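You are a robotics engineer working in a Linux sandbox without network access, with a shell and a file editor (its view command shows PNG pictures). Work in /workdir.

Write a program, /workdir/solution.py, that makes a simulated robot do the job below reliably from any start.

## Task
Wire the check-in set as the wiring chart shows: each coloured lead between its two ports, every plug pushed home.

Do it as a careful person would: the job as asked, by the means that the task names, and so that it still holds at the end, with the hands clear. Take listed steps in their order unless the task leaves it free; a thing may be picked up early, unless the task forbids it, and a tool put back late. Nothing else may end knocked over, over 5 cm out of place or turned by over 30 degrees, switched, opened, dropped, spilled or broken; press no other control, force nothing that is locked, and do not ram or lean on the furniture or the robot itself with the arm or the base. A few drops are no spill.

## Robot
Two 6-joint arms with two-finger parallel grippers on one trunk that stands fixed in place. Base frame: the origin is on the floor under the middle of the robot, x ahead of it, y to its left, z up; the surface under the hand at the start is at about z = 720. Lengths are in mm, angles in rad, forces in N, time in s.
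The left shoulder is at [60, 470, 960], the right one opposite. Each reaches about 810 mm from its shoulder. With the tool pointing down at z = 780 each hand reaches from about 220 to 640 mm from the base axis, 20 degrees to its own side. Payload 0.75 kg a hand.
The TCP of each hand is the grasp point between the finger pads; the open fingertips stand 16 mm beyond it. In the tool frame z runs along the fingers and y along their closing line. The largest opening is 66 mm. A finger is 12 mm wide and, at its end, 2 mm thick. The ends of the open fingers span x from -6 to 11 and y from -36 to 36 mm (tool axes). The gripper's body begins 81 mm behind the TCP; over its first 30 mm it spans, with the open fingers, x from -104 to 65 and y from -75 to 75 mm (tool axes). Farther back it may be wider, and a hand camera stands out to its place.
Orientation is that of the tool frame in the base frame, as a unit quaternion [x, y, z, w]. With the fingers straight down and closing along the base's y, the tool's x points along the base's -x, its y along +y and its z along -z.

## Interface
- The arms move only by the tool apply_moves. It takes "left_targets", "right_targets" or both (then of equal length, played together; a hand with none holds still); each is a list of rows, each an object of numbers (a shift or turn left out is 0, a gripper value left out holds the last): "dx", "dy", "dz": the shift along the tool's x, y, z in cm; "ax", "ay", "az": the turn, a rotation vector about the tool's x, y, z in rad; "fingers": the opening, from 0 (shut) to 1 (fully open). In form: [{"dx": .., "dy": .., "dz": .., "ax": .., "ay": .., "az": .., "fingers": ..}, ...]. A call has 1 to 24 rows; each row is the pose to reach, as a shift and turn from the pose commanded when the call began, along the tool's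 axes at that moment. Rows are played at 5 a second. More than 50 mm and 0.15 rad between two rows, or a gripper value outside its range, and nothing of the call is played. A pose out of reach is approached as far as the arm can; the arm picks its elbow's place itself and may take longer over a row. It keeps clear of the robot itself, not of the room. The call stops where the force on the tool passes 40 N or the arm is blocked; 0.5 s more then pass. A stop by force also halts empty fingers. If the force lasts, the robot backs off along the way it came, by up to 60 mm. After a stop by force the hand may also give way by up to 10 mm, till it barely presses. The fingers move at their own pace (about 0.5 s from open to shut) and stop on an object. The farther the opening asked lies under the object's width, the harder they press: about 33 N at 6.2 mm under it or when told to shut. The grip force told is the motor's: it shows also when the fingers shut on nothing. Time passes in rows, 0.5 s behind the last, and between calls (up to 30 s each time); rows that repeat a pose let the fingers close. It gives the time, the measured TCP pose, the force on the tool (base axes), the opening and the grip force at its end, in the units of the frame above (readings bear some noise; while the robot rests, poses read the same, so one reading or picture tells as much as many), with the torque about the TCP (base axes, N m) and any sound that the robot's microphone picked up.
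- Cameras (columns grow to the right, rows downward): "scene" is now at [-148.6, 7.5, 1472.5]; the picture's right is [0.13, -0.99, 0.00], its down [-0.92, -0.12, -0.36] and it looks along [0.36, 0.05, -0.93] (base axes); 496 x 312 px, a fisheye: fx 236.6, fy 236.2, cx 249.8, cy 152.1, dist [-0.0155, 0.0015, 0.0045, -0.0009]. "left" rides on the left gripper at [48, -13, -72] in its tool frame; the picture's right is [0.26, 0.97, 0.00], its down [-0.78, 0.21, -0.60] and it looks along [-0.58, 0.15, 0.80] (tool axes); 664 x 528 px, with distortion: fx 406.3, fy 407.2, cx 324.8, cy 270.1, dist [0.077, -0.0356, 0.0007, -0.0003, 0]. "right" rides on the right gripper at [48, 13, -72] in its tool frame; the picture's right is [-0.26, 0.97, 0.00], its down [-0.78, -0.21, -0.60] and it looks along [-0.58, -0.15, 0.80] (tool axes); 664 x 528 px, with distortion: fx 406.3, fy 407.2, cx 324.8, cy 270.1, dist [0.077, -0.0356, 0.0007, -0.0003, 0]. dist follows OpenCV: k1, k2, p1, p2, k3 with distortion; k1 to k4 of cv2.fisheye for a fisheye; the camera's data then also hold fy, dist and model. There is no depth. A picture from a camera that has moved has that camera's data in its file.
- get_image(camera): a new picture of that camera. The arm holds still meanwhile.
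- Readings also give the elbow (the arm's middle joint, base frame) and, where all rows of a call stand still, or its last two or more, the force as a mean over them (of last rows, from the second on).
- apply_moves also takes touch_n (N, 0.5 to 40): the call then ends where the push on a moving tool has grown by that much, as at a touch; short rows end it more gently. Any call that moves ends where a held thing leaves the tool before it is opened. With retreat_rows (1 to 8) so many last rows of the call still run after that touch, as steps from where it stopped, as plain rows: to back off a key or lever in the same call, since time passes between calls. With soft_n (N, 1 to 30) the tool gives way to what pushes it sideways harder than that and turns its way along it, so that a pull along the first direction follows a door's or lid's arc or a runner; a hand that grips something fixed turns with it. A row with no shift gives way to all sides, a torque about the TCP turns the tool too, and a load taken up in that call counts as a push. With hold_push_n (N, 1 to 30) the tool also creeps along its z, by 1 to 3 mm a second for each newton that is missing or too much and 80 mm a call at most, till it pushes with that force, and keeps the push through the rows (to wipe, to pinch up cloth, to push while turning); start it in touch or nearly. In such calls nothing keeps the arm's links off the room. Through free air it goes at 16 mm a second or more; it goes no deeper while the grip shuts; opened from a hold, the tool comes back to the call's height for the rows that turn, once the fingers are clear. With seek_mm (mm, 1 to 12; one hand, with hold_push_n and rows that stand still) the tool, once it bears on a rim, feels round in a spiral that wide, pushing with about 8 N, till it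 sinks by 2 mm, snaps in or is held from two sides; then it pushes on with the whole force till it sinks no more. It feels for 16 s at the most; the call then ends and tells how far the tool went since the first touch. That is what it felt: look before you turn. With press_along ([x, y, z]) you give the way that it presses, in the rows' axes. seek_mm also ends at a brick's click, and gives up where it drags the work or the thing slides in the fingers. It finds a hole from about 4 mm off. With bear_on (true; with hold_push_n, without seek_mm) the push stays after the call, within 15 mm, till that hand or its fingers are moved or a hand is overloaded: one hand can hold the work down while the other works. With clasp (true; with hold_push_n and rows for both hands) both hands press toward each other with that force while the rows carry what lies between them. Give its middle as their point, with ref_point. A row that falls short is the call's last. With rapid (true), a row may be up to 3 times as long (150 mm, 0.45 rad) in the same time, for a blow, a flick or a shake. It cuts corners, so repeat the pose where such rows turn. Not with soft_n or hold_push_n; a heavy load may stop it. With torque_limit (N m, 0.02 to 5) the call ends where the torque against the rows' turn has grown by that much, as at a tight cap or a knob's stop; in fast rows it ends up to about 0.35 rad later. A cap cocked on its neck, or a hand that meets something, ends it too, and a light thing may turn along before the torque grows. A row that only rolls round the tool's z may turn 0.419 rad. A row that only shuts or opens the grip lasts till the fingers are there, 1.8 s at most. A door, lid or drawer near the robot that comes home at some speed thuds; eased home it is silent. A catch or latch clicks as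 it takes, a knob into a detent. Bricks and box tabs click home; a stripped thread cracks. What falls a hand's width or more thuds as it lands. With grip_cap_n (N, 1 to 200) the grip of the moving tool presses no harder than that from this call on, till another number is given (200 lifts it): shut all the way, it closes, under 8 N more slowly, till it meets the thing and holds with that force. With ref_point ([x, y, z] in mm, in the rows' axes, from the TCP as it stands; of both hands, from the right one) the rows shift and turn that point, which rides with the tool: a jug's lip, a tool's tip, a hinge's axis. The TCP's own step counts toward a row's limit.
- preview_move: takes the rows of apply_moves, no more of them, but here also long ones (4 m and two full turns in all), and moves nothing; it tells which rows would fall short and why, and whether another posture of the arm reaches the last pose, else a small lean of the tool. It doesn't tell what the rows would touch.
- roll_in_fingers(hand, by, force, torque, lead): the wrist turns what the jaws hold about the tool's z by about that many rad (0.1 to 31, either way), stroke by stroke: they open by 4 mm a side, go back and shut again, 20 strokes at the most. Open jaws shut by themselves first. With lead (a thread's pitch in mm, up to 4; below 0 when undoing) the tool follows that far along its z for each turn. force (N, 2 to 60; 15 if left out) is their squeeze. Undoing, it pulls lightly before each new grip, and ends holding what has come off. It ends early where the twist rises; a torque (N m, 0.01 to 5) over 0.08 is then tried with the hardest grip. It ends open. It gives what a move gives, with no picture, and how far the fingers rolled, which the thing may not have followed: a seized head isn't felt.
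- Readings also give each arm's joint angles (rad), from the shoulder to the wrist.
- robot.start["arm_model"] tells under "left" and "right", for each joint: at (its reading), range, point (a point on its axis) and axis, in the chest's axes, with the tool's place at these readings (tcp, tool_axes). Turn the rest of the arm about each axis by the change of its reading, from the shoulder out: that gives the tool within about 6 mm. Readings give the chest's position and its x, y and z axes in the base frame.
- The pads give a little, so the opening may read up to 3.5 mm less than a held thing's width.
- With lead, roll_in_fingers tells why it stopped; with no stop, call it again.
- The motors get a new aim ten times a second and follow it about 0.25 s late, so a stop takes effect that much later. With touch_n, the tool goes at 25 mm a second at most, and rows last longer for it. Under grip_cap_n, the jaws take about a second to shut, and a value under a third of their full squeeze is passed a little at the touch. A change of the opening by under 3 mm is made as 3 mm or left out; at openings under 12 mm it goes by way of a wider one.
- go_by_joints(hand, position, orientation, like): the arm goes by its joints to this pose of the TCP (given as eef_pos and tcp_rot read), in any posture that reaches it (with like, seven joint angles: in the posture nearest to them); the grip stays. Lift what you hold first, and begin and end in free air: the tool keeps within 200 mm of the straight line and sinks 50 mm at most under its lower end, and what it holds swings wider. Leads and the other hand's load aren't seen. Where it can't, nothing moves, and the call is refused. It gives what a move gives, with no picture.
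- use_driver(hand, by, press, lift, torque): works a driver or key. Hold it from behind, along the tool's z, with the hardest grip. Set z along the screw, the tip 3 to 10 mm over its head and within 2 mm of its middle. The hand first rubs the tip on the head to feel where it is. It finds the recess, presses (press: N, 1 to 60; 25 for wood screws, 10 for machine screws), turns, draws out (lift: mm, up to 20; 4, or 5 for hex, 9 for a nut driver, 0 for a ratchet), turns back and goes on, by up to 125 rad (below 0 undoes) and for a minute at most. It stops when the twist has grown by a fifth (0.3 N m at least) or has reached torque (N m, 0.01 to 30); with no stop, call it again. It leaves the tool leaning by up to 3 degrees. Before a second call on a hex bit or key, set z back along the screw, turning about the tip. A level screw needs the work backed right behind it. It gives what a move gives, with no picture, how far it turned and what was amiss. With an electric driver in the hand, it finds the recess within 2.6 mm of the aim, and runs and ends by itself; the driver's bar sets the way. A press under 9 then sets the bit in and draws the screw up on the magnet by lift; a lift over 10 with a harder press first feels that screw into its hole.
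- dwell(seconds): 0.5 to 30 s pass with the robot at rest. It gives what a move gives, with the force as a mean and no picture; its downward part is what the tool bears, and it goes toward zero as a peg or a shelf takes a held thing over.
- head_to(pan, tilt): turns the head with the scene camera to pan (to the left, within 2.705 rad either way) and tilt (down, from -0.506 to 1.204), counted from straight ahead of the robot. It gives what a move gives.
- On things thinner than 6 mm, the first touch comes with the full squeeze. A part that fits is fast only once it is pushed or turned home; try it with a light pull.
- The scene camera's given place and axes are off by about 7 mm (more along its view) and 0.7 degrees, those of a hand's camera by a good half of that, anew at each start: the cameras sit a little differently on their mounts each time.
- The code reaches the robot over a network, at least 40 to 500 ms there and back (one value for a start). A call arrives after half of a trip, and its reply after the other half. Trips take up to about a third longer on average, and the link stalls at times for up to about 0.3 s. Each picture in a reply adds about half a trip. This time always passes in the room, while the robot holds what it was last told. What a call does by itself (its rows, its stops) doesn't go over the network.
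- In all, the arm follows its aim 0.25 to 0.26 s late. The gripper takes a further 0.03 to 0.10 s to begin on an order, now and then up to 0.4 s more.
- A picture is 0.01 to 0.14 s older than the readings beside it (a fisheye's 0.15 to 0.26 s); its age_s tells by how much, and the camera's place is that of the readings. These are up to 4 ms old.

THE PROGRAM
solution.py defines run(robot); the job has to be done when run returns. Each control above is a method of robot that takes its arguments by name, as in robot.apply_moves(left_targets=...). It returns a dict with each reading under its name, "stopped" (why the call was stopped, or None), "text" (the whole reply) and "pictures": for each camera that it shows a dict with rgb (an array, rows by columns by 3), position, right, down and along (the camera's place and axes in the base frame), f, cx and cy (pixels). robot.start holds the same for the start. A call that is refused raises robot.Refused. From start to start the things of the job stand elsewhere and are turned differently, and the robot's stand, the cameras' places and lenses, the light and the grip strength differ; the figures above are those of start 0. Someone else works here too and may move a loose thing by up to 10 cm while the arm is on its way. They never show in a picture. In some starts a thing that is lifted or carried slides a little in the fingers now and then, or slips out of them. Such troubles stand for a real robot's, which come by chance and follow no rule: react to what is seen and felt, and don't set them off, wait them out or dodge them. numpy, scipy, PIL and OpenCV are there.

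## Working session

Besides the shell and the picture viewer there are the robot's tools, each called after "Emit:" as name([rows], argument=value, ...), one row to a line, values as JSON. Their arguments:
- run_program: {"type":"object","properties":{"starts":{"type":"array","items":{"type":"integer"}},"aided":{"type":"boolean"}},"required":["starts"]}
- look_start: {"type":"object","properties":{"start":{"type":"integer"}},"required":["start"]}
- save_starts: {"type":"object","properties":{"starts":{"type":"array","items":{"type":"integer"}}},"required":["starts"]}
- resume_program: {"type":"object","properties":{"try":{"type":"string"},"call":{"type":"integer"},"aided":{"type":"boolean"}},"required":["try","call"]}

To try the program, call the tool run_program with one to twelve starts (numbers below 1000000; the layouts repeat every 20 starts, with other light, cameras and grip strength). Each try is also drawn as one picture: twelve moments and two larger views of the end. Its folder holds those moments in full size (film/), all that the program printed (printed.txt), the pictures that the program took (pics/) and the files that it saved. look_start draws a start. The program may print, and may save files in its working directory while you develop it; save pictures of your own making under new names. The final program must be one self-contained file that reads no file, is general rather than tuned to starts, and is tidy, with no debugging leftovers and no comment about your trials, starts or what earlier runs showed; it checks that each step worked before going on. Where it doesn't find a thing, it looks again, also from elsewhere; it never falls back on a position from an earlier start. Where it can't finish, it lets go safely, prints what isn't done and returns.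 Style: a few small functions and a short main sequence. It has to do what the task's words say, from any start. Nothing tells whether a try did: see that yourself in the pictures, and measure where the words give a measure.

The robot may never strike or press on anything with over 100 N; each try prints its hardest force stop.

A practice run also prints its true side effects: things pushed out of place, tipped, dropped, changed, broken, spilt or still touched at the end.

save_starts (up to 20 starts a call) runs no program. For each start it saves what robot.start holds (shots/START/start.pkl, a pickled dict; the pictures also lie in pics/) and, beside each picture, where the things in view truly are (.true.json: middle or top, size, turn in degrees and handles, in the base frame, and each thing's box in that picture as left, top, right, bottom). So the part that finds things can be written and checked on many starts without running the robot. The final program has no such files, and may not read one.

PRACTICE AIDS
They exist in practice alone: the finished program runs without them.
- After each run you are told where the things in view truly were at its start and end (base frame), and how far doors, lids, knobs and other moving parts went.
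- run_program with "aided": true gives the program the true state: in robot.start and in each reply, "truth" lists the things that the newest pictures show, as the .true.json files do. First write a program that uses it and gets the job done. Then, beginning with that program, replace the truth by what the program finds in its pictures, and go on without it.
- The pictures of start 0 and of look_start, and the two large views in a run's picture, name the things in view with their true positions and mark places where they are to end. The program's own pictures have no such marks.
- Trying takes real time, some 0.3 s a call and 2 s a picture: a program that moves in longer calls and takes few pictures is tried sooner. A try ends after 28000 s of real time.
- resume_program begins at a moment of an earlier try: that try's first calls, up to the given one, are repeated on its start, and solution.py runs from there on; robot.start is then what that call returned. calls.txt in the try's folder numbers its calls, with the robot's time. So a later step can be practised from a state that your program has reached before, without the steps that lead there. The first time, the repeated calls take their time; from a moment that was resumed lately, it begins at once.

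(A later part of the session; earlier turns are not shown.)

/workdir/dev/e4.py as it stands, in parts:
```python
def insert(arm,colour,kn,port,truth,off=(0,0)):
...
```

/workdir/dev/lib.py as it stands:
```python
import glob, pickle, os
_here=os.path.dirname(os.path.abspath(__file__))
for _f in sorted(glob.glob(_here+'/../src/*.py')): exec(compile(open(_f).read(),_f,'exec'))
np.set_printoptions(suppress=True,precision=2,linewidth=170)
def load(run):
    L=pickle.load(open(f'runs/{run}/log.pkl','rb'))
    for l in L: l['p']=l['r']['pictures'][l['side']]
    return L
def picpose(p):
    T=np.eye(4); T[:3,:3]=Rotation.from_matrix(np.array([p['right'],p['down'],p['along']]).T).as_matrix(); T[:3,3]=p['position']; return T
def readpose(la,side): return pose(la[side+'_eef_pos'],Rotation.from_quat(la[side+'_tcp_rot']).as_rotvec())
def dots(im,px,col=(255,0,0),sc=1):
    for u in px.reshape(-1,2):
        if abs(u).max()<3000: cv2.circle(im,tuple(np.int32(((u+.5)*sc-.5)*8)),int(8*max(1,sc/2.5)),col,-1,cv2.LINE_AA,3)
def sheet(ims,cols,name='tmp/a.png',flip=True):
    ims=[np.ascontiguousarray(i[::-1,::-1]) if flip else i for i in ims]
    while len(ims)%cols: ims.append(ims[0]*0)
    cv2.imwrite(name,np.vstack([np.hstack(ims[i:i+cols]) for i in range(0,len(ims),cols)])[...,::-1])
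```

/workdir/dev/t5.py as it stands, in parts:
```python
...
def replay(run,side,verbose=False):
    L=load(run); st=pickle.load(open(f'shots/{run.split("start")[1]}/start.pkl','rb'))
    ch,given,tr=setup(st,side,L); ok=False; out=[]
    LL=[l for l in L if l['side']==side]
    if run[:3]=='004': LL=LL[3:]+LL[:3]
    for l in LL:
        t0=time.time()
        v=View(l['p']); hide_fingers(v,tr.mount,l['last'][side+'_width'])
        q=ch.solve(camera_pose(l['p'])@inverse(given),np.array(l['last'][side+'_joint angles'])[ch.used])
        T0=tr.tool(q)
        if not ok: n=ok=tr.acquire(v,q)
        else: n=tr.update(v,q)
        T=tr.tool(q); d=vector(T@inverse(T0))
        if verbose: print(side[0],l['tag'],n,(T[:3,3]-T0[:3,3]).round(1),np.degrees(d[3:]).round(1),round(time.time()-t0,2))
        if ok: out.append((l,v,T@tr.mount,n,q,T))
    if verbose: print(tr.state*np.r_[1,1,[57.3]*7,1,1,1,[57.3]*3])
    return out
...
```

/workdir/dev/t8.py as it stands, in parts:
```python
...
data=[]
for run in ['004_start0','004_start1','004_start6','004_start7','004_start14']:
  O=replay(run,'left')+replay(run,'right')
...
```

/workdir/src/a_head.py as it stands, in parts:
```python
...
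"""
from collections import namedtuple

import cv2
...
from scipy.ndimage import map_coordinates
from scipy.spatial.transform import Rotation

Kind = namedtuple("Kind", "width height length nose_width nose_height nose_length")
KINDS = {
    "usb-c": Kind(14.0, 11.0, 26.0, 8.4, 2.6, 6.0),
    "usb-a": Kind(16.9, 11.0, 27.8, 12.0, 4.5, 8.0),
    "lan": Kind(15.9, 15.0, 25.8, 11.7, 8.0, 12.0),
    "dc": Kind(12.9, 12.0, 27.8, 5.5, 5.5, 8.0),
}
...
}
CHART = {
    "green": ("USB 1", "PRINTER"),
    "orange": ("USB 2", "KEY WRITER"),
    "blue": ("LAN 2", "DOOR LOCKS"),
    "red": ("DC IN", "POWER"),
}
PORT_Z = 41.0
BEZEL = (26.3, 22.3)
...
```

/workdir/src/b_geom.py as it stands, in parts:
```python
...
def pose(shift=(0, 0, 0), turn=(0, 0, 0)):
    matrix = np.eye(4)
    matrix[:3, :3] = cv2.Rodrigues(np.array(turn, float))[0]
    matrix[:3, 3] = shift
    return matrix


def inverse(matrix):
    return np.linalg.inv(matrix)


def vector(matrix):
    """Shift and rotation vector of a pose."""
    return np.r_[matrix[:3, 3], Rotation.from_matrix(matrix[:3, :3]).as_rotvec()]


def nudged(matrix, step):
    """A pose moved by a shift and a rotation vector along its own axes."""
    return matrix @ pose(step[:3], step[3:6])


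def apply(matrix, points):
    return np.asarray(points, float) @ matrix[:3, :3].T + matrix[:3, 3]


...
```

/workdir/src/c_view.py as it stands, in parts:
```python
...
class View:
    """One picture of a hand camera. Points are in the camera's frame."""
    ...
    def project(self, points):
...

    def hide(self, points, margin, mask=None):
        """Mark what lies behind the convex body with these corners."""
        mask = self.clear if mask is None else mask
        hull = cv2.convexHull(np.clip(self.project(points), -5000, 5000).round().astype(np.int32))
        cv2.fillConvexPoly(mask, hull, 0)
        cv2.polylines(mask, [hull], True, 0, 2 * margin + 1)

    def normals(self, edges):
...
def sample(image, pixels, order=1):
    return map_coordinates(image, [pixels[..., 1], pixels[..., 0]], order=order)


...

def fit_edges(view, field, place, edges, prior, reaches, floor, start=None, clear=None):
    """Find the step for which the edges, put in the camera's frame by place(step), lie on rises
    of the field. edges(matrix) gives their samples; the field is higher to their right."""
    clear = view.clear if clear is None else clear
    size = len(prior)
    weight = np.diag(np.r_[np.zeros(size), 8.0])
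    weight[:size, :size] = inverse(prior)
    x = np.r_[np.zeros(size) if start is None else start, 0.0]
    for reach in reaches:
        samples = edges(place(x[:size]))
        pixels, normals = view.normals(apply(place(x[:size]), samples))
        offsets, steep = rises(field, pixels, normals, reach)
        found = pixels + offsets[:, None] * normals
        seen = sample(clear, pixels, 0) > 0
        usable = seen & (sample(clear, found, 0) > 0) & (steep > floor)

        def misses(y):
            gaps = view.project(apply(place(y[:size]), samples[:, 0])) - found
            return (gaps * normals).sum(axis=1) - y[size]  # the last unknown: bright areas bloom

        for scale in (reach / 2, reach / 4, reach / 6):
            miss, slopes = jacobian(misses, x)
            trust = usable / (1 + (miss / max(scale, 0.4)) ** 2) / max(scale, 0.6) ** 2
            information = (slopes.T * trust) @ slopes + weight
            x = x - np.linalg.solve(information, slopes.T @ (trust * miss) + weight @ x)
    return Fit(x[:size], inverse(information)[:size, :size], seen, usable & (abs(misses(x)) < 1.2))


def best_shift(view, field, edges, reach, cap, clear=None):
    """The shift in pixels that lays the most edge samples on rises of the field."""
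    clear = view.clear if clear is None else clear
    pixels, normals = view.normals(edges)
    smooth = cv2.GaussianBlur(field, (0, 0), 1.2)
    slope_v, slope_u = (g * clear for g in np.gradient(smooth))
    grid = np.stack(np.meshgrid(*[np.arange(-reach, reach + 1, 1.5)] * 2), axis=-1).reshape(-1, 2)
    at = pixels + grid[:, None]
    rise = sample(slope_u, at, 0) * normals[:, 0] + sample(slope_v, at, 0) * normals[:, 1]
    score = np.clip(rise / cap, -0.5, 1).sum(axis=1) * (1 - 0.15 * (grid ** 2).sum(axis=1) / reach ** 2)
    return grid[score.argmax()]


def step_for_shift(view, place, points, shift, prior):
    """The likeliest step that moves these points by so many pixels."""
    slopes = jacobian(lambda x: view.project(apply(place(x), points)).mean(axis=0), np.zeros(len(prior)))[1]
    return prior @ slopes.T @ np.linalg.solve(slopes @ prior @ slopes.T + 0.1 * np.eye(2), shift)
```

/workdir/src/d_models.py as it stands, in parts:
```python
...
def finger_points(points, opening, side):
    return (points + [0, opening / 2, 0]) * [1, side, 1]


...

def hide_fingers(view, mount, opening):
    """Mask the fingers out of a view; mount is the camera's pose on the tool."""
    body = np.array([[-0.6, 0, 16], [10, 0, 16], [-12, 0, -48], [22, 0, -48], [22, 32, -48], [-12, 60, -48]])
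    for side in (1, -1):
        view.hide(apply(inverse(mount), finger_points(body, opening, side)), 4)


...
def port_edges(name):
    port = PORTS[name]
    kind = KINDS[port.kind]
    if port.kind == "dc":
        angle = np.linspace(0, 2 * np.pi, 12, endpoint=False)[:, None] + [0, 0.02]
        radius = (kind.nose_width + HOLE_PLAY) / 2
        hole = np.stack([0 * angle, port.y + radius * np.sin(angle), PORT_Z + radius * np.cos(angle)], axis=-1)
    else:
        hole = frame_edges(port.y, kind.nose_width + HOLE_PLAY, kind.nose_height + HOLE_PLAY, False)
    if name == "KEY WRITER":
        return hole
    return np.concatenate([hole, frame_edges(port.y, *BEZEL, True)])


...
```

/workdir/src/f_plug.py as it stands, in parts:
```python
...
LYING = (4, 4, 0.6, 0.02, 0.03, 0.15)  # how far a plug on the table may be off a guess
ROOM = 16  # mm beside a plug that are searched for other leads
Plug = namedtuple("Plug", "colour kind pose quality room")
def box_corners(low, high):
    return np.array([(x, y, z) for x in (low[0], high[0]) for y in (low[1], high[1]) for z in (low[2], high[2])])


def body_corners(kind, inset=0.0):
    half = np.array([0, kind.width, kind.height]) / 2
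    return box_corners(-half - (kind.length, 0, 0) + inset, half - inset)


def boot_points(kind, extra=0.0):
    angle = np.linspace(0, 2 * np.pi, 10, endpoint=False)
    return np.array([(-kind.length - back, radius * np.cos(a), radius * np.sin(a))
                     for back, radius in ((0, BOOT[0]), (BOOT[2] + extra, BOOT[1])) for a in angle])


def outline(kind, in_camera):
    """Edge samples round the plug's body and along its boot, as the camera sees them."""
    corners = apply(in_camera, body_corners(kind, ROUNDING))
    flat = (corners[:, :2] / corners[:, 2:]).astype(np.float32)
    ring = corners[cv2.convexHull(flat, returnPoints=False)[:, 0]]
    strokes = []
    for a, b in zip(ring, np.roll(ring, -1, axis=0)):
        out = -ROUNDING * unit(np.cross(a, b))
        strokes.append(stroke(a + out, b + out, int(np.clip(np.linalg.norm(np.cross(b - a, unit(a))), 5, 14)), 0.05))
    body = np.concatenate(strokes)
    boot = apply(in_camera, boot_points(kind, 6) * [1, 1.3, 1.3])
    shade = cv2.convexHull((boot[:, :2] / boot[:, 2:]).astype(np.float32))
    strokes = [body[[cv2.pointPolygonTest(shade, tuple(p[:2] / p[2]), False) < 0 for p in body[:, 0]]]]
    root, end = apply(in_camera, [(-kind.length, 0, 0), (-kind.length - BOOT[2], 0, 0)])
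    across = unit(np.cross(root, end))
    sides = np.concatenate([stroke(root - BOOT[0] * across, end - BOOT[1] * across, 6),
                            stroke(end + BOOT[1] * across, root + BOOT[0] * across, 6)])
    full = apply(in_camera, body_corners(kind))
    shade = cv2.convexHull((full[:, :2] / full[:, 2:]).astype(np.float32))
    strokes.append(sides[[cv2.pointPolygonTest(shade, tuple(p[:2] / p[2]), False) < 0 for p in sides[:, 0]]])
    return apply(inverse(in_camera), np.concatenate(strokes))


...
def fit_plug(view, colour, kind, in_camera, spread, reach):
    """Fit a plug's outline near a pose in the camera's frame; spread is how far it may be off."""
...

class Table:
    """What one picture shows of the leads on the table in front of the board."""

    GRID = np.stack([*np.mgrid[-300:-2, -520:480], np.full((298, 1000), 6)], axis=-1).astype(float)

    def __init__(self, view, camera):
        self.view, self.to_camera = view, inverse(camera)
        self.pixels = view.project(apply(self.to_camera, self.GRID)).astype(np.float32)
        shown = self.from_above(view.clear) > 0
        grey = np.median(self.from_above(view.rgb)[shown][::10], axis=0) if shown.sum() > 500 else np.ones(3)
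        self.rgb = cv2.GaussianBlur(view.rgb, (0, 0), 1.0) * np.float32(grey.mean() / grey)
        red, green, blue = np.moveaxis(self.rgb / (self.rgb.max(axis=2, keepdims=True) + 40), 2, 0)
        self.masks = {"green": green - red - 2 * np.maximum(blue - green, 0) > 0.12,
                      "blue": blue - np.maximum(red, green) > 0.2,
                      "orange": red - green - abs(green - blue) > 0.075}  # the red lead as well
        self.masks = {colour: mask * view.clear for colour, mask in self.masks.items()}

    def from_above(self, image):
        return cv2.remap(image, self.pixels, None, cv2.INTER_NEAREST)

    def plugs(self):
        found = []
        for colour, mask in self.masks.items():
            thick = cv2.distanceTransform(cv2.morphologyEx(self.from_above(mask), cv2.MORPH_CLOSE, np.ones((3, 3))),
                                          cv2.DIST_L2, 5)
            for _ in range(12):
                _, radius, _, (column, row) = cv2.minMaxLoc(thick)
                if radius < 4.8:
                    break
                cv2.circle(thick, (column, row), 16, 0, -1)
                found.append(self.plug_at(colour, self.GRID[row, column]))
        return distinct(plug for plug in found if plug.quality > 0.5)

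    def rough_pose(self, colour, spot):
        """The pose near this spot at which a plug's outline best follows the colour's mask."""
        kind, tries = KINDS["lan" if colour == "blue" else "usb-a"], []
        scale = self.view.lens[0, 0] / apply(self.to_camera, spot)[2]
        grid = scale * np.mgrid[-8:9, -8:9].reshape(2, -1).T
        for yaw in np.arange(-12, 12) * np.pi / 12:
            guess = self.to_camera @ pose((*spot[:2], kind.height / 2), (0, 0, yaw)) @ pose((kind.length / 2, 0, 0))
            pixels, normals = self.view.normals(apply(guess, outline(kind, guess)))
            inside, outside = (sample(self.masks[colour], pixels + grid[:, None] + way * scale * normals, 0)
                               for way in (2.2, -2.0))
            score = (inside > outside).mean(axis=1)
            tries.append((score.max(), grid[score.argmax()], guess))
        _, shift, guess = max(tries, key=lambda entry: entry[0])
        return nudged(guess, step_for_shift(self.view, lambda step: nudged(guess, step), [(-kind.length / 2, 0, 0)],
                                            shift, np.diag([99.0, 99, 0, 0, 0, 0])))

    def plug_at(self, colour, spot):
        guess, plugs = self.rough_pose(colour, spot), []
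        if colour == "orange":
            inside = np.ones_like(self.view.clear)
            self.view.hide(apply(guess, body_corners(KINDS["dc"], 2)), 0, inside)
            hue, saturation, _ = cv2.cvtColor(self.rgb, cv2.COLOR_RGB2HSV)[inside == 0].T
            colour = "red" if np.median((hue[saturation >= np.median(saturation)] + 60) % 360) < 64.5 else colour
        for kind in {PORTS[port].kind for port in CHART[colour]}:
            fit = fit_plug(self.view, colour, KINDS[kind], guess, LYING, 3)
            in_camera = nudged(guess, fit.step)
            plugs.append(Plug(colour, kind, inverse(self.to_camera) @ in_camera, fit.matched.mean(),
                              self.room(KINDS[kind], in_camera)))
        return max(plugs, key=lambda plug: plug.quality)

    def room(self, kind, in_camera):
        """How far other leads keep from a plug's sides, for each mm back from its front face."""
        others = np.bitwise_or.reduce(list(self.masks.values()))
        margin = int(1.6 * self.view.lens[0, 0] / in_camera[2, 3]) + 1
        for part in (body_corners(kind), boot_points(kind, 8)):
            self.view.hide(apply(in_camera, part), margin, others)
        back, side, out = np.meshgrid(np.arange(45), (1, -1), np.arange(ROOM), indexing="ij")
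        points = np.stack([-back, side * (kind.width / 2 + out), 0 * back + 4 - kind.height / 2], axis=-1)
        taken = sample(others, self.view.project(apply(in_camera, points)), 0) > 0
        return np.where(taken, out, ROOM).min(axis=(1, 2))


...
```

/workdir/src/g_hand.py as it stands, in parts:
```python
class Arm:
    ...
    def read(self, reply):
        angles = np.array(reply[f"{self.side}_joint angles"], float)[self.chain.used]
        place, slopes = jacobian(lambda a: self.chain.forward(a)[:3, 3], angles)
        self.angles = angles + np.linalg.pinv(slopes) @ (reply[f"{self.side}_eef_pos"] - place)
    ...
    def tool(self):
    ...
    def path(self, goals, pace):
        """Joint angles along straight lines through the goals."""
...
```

```bash
cd /workdir && python3 - <<'E'
import re
def sub(f,a,b,n=1):
    s=open(f).read(); assert s.count(a)>=1,(f,a); open(f,'w').write(s.replace(a,b,n))
sub('src/a_head.py','from collections import namedtuple\n','import copy\nfrom collections import Counter, namedtuple\n')
sub('src/a_head.py','from scipy.spatial','from scipy.optimize import linear_sum_assignment\nfrom scipy.spatial')
sub('src/a_head.py','PORT_Z = 41.0','LEADS = {port: colour for colour, ports in CHART.items() for port in ports}\nPORT_Z = 41.0')
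sub('src/c_view.py','''    def hide(self, points, margin, mask=None):
        """Mark what lies behind the convex body with these corners."""
        mask = self.clear if mask is None else mask
        hull = cv2.convexHull(np.clip(self.project(points), -5000, 5000).round().astype(np.int32))
        cv2.fillConvexPoly(mask, hull, 0)
        cv2.polylines(mask, [hull], True, 0, 2 * margin + 1)
''','''    def cover(self, bodies, margin):
        """A mask of what these convex bodies cover, each given by its corners."""
        mask = np.zeros_like(self.clear)
        for corners in bodies:
            if corners[:, 2].min() > 5:
                hull = cv2.convexHull(np.clip(self.project(corners), -5000, 5000).round().astype(np.int32))
                cv2.fillConvexPoly(mask, hull, 1)
                cv2.polylines(mask, [hull], True, 1, 2 * margin + 1)
        return mask

    def without(self, bodies):
        """The same view, with what lies behind these bodies marked as hidden."""
        view = copy.copy(self)
        view.clear = self.clear * (1 - self.cover(bodies, 4))
        return view
''')
sub('src/c_view.py','''reaches, floor, start=None, clear=None):''','''reaches, floor, start):''')
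sub('src/c_view.py','''    clear = view.clear if clear is None else clear
    size''','''    size''')
sub('src/c_view.py','np.r_[np.zeros(size) if start is None else start, 0.0]','np.r_[start, 0.0]')
sub('src/c_view.py','sample(clear, pixels, 0)','sample(view.clear, pixels, 0)')
sub('src/c_view.py','sample(clear, found, 0)','sample(view.clear, found, 0)')
sub('src/c_view.py','reach, cap, clear=None):','reach, cap):')
sub('src/c_view.py','''    clear = view.clear if clear is None else clear
''','')
sub('src/c_view.py','(g * clear for','(g * view.clear for')
sub('src/d_models.py','''def hide_fingers(view, mount, opening):
    """Mask the fingers out of a view; mount is the camera's pose on the tool."""
    body = np.array([[-0.6, 0, 16], [10, 0, 16], [-12, 0, -48], [22, 0, -48], [22, 32, -48], [-12, 60, -48]])
    for side in (1, -1):
        view.hide(apply(inverse(mount), finger_points(body, opening, side)), 4)
''','''def finger_bodies(in_camera, opening):
    body = np.array([[-0.6, 0, 16], [10, 0, 16], [-12, 0, -48], [22, 0, -48], [22, 32, -48], [-12, 60, -48]])
    return [apply(in_camera, finger_points(body, opening, side)) for side in (1, -1)]
''')
sub('src/f_plug.py','''def outline(kind''','''def plug_bodies(kind, in_camera, cord=8.0):
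    """A plug's body, nose and boot with a piece of the cord, in the camera's frame."""
    half = np.array([0, kind.nose_width, kind.nose_height]) / 2
    nose = box_corners(-half, half + (kind.nose_length, 0, 0))
    return [apply(in_camera, part) for part in (body_corners(kind), nose, boot_points(kind, cord))]


def outline(kind''')
s=open('src/f_plug.py').read()
i=s.index('class Table:')
s=s[:i].replace('\n\n\n\n','\n\n\n')+'''class Table:
    """What one picture shows of the leads on the table in front of the board."""

    GRID = np.stack([*np.mgrid[-300:-2, -520:480], np.full((298, 1000), 6)], axis=-1).astype(float)

    def __init__(self, view, camera):
        self.view, self.to_camera = view, inverse(camera)
        self.pixels = view.project(apply(self.to_camera, self.GRID)).astype(np.float32)
        shown = self.from_above(view.clear) > 0
        grey = np.median(self.from_above(view.rgb)[shown][::10], axis=0) if shown.sum() > 500 else np.ones(3)
        self.rgb = cv2.GaussianBlur(view.rgb, (0, 0), 1.0) * np.float32(grey.mean() / grey)
        red, green, blue = np.moveaxis(self.rgb / (self.rgb.max(axis=2, keepdims=True) + 40), 2, 0)
        self.masks = {"green": green - red - 2 * np.maximum(blue - green, 0) > 0.12,
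                      "blue": blue - np.maximum(red, green) > 0.2,
                      "orange": red - green - abs(green - blue) > 0.075}  # the red lead as well
        self.masks = {colour: mask * view.clear for colour, mask in self.masks.items()}
        self.leads = np.bitwise_or.reduce(list(self.masks.values()))

    def from_above(self, image):
        return cv2.remap(image, self.pixels, None, cv2.INTER_NEAREST)

    def plugs(self, ports):
        """The plugs in full view that belong in any of these ports."""
        found = []
        for colour, mask in self.masks.items():
            thick = cv2.distanceTransform(cv2.morphologyEx(self.from_above(mask), cv2.MORPH_CLOSE, np.ones((3, 3))),
                                          cv2.DIST_L2, 5)
            for _ in range(12):
                _, radius, _, (column, row) = cv2.minMaxLoc(thick)
                if radius < 4.8:
                    break
                cv2.circle(thick, (column, row), 16, 0, -1)
                found += self.plugs_at(colour, self.GRID[row, column], ports)
        return distinct(plug for plug in found if plug.quality > 0.5)

    def rough_pose(self, colour, spot):
        """The pose near this spot at which a plug's outline best follows the colour's mask."""
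        kind, tries = KINDS["lan" if colour == "blue" else "usb-a"], []
        scale = self.view.lens[0, 0] / apply(self.to_camera, spot)[2]
        grid = scale * np.mgrid[-8:9, -8:9].reshape(2, -1).T
        for yaw in np.arange(-12, 12) * np.pi / 12:
            guess = self.to_camera @ pose((*spot[:2], kind.height / 2), (0, 0, yaw)) @ pose((kind.length / 2, 0, 0))
            pixels, normals = self.view.normals(apply(guess, outline(kind, guess)))
            inside, outside = (sample(self.masks[colour], pixels + grid[:, None] + way * scale * normals, 0)
                               for way in (2.2, -2.0))
            score = (inside > outside).mean(axis=1)
            tries.append((score.max(), grid[score.argmax()], guess))
        _, shift, guess = max(tries, key=lambda entry: entry[0])
        return nudged(guess, step_for_shift(self.view, lambda step: nudged(guess, step), [(-kind.length / 2, 0, 0)],
                                            shift, np.diag([99.0, 99, 0, 0, 0, 0])))

    def plugs_at(self, colour, spot, ports):
        """A fit at this spot for each kind of plug that it may be."""
        guess, plugs = self.rough_pose(colour, spot), []
        inside = self.view.cover([apply(guess, body_corners(KINDS["dc"], 2))], 0) > 0
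        if colour == "orange" and inside.any():
            hue, saturation, _ = cv2.cvtColor(self.rgb, cv2.COLOR_RGB2HSV)[inside].T
            colour = "red" if np.median((hue[saturation >= np.median(saturation)] + 60) % 360) < 64.5 else colour
        for kind in {PORTS[port].kind for port in ports if LEADS[port] == colour}:
            fit = fit_plug(self.view, colour, kind, guess, LYING, 3)
            in_camera = nudged(guess, fit.step)
            corners = np.concatenate(plug_bodies(kind, in_camera, 2))
            if sample(self.view.clear, self.view.project(corners), 0).all():
                plugs.append(Plug(colour, kind, inverse(self.to_camera) @ in_camera, fit.matched.mean(),
                                  self.room(kind, in_camera)))
        return plugs

    def room(self, kind, in_camera):
        """How far the leads keep from a plug's sides, where the fingers go."""
        margin = int(1.6 * self.view.lens[0, 0] / in_camera[2, 3]) + 1
        others = self.leads * (1 - self.view.cover(plug_bodies(kind, in_camera), margin))
        along, side, out = np.meshgrid(np.arange(3, 20) - kind.length, (1, -1), np.arange(ROOM), indexing="ij")
        points = np.stack([along, side * (kind.width / 2 + out), 0 * out + 4 - kind.height / 2], axis=-1)
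        taken = sample(others, self.view.project(apply(in_camera, points)), 0) > 0
        return np.where(taken, out, ROOM).min()


def distinct(plugs):
    """The best fit of each plug."""
    kept = []
    for plug in sorted(plugs, key=lambda plug: -plug.quality):
        if all(np.linalg.norm(middle(plug) - middle(other)) > 12 for other in kept):
            kept.append(plug)
    return kept


def middle(plug):
    return apply(plug.pose, (-plug.kind.length / 2, 0, 0))
'''
open('src/f_plug.py','w').write(s)
s=open('src/a_head.py').read()
a=s.index('KINDS = {'); b=s.index('CHART = {')
s=s[:a]+'''USB_C = Kind(14.0, 11.0, 26.0, 8.4, 2.6, 6.0)
USB_A = Kind(16.9, 11.0, 27.8, 12.0, 4.5, 8.0)
LAN = Kind(15.9, 15.0, 25.8, 11.7, 8.0, 12.0)
DC = Kind(12.9, 12.0, 27.8, 5.5, 5.5, 8.0)
Port = namedtuple("Port", "y kind")
PORTS = {
    "PRINTER": Port(289.0, USB_C),
    "KEY WRITER": Port(178.0, USB_C),
    "USB 1": Port(92.0, USB_A),
    "USB 2": Port(46.0, USB_A),
    "LAN 1": Port(0.0, LAN),
    "LAN 2": Port(-46.0, LAN),
    "DC IN": Port(-92.0, DC),
    "DOOR LOCKS": Port(-190.0, LAN),
    "POWER": Port(-304.0, DC),
}
'''+s[b:]
open('src/a_head.py','w').write(s)
sub('src/f_plug.py','KINDS["lan" if colour == "blue" else "usb-a"]','LAN if colour == "blue" else USB_A')
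sub('src/f_plug.py','KINDS["dc"]','DC')
sub('src/d_models.py','''    kind = KINDS[port.kind]
    if port.kind == "dc":''','''    kind = port.kind
    if kind == DC:''')
sub('dev/t5.py',"v=View(l['p']); hide_fingers(v,tr.mount,l['last'][side+'_width'])","v=View(l['p']).without(finger_bodies(inverse(tr.mount),l['last'][side+'_width']))")
E
cat > dev/t12.py <<'E'
import sys; sys.path.insert(0,'dev')
import lib
from t5 import *
KW={14:USB_C,17:USB_A,16:LAN,13:DC}
BASE={'004_start0':(531,-50),'004_start1':(531,-100),'004_start6':(531,-100),'004_start7':(481,-50),'004_start14':(481,-50)}
bad=[];N=0;Q=[]
for run in BASE:
  for side in ('left','right'):
    for l,v,cam,n,q,T in replay(run,side):
        if n<40: continue
        t0=time.time(); tab=Table(v,cam); P=tab.plugs(LEADS); dt=time.time()-t0; msg=[]
        for t in l['r']['truth']:
            if 'plug' not in t['name']: continue
            k=KW[int(t['size'][0])]
            P0=pose(np.array(t['centre'])-[*BASE[run],720],(0,0,np.radians(t['yaw']+90)))@pose((t['size'][2]/2-k.nose_length,0,0))
            vis=sample(cv2.erode(v.clear,np.ones((7,7))),v.project(np.concatenate(plug_bodies(k,inverse(cam)@P0,2))),0).mean()
            m=[p for p in P if np.linalg.norm(p.pose[:3,3]-P0[:3,3])<6 and p.kind==k and p.colour==t['name'].split()[0] and p.pose[:3,0]@P0[:3,0]>.99]
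            if m: P=[p for p in P if p is not m[0]]; N+=1; Q.append(np.r_[m[0].quality,vector(inverse(P0)@m[0].pose)[[0,1,5]]*[1,1,57],m[0].room])
            elif vis==1: msg.append(f"miss {t['name']} {k.width} d={(inverse(cam)@P0)[2,3]:.0f}")
        for p in P: msg.append(f'false {p.colour} {p.kind.width} {p.quality:.2f} {p.pose[:3,3]} d={(inverse(cam)@p.pose)[2,3]:.0f}')
        if msg:
            print(run,side,l['tag'],round(dt,1),msg); im=l['p']['rgb'].copy()
            for c,mk in zip(((0,255,0),(0,255,255),(255,0,255)),tab.masks.values()): im[cv2.morphologyEx(mk,cv2.MORPH_GRADIENT,np.ones((2,2)))>0]=c
            for p in P: c=inverse(cam)@p.pose; dots(im,v.project(apply(c,outline(p.kind,c)[:,0])),(255,255,0))
            bad.append(im)
Q=np.array(Q); print(N,np.percentile(Q[:,0],[0,5,25,50]),Q[:,1:4].mean(0),Q[:,1:4].std(0),np.bincount(Q[:,4].astype(int)))
if bad: sheet(bad[:6],3)
E
time python3 dev/t12.py
```

```text
004_start0 right far 0.8 ['miss green plug 16.9 d=305', 'false green 14.0 0.76 [-22.11  89.89   5.59] d=305']
004_start0 right near 0.4 ['false blue 15.9 0.92 [ -82.49 -155.42    7.58] d=151']
004_start1 right far 0.7 ['false blue 15.9 0.86 [-85.95 -55.44   7.36] d=261']
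004_start7 right near 0.2 ['miss blue plug 15.9 d=144', 'false blue 15.9 0.67 [ -10.13 -156.1     7.59] d=151']
004_start7 right far 0.5 ['miss blue plug 15.9 d=263', 'false blue 15.9 0.62 [  -9.3 -156.9    7.5] d=270']
166 [0.58 0.7  0.87 0.95] [ 0.26  0.16 -0.08] [0.39 0.61 0.49] [  0   0   0   0   1   0   0   0   1   0   0   0   0   1   0   1 162]
real	0m49.478s
user	0m49.284s
sys	0m0.709s
```

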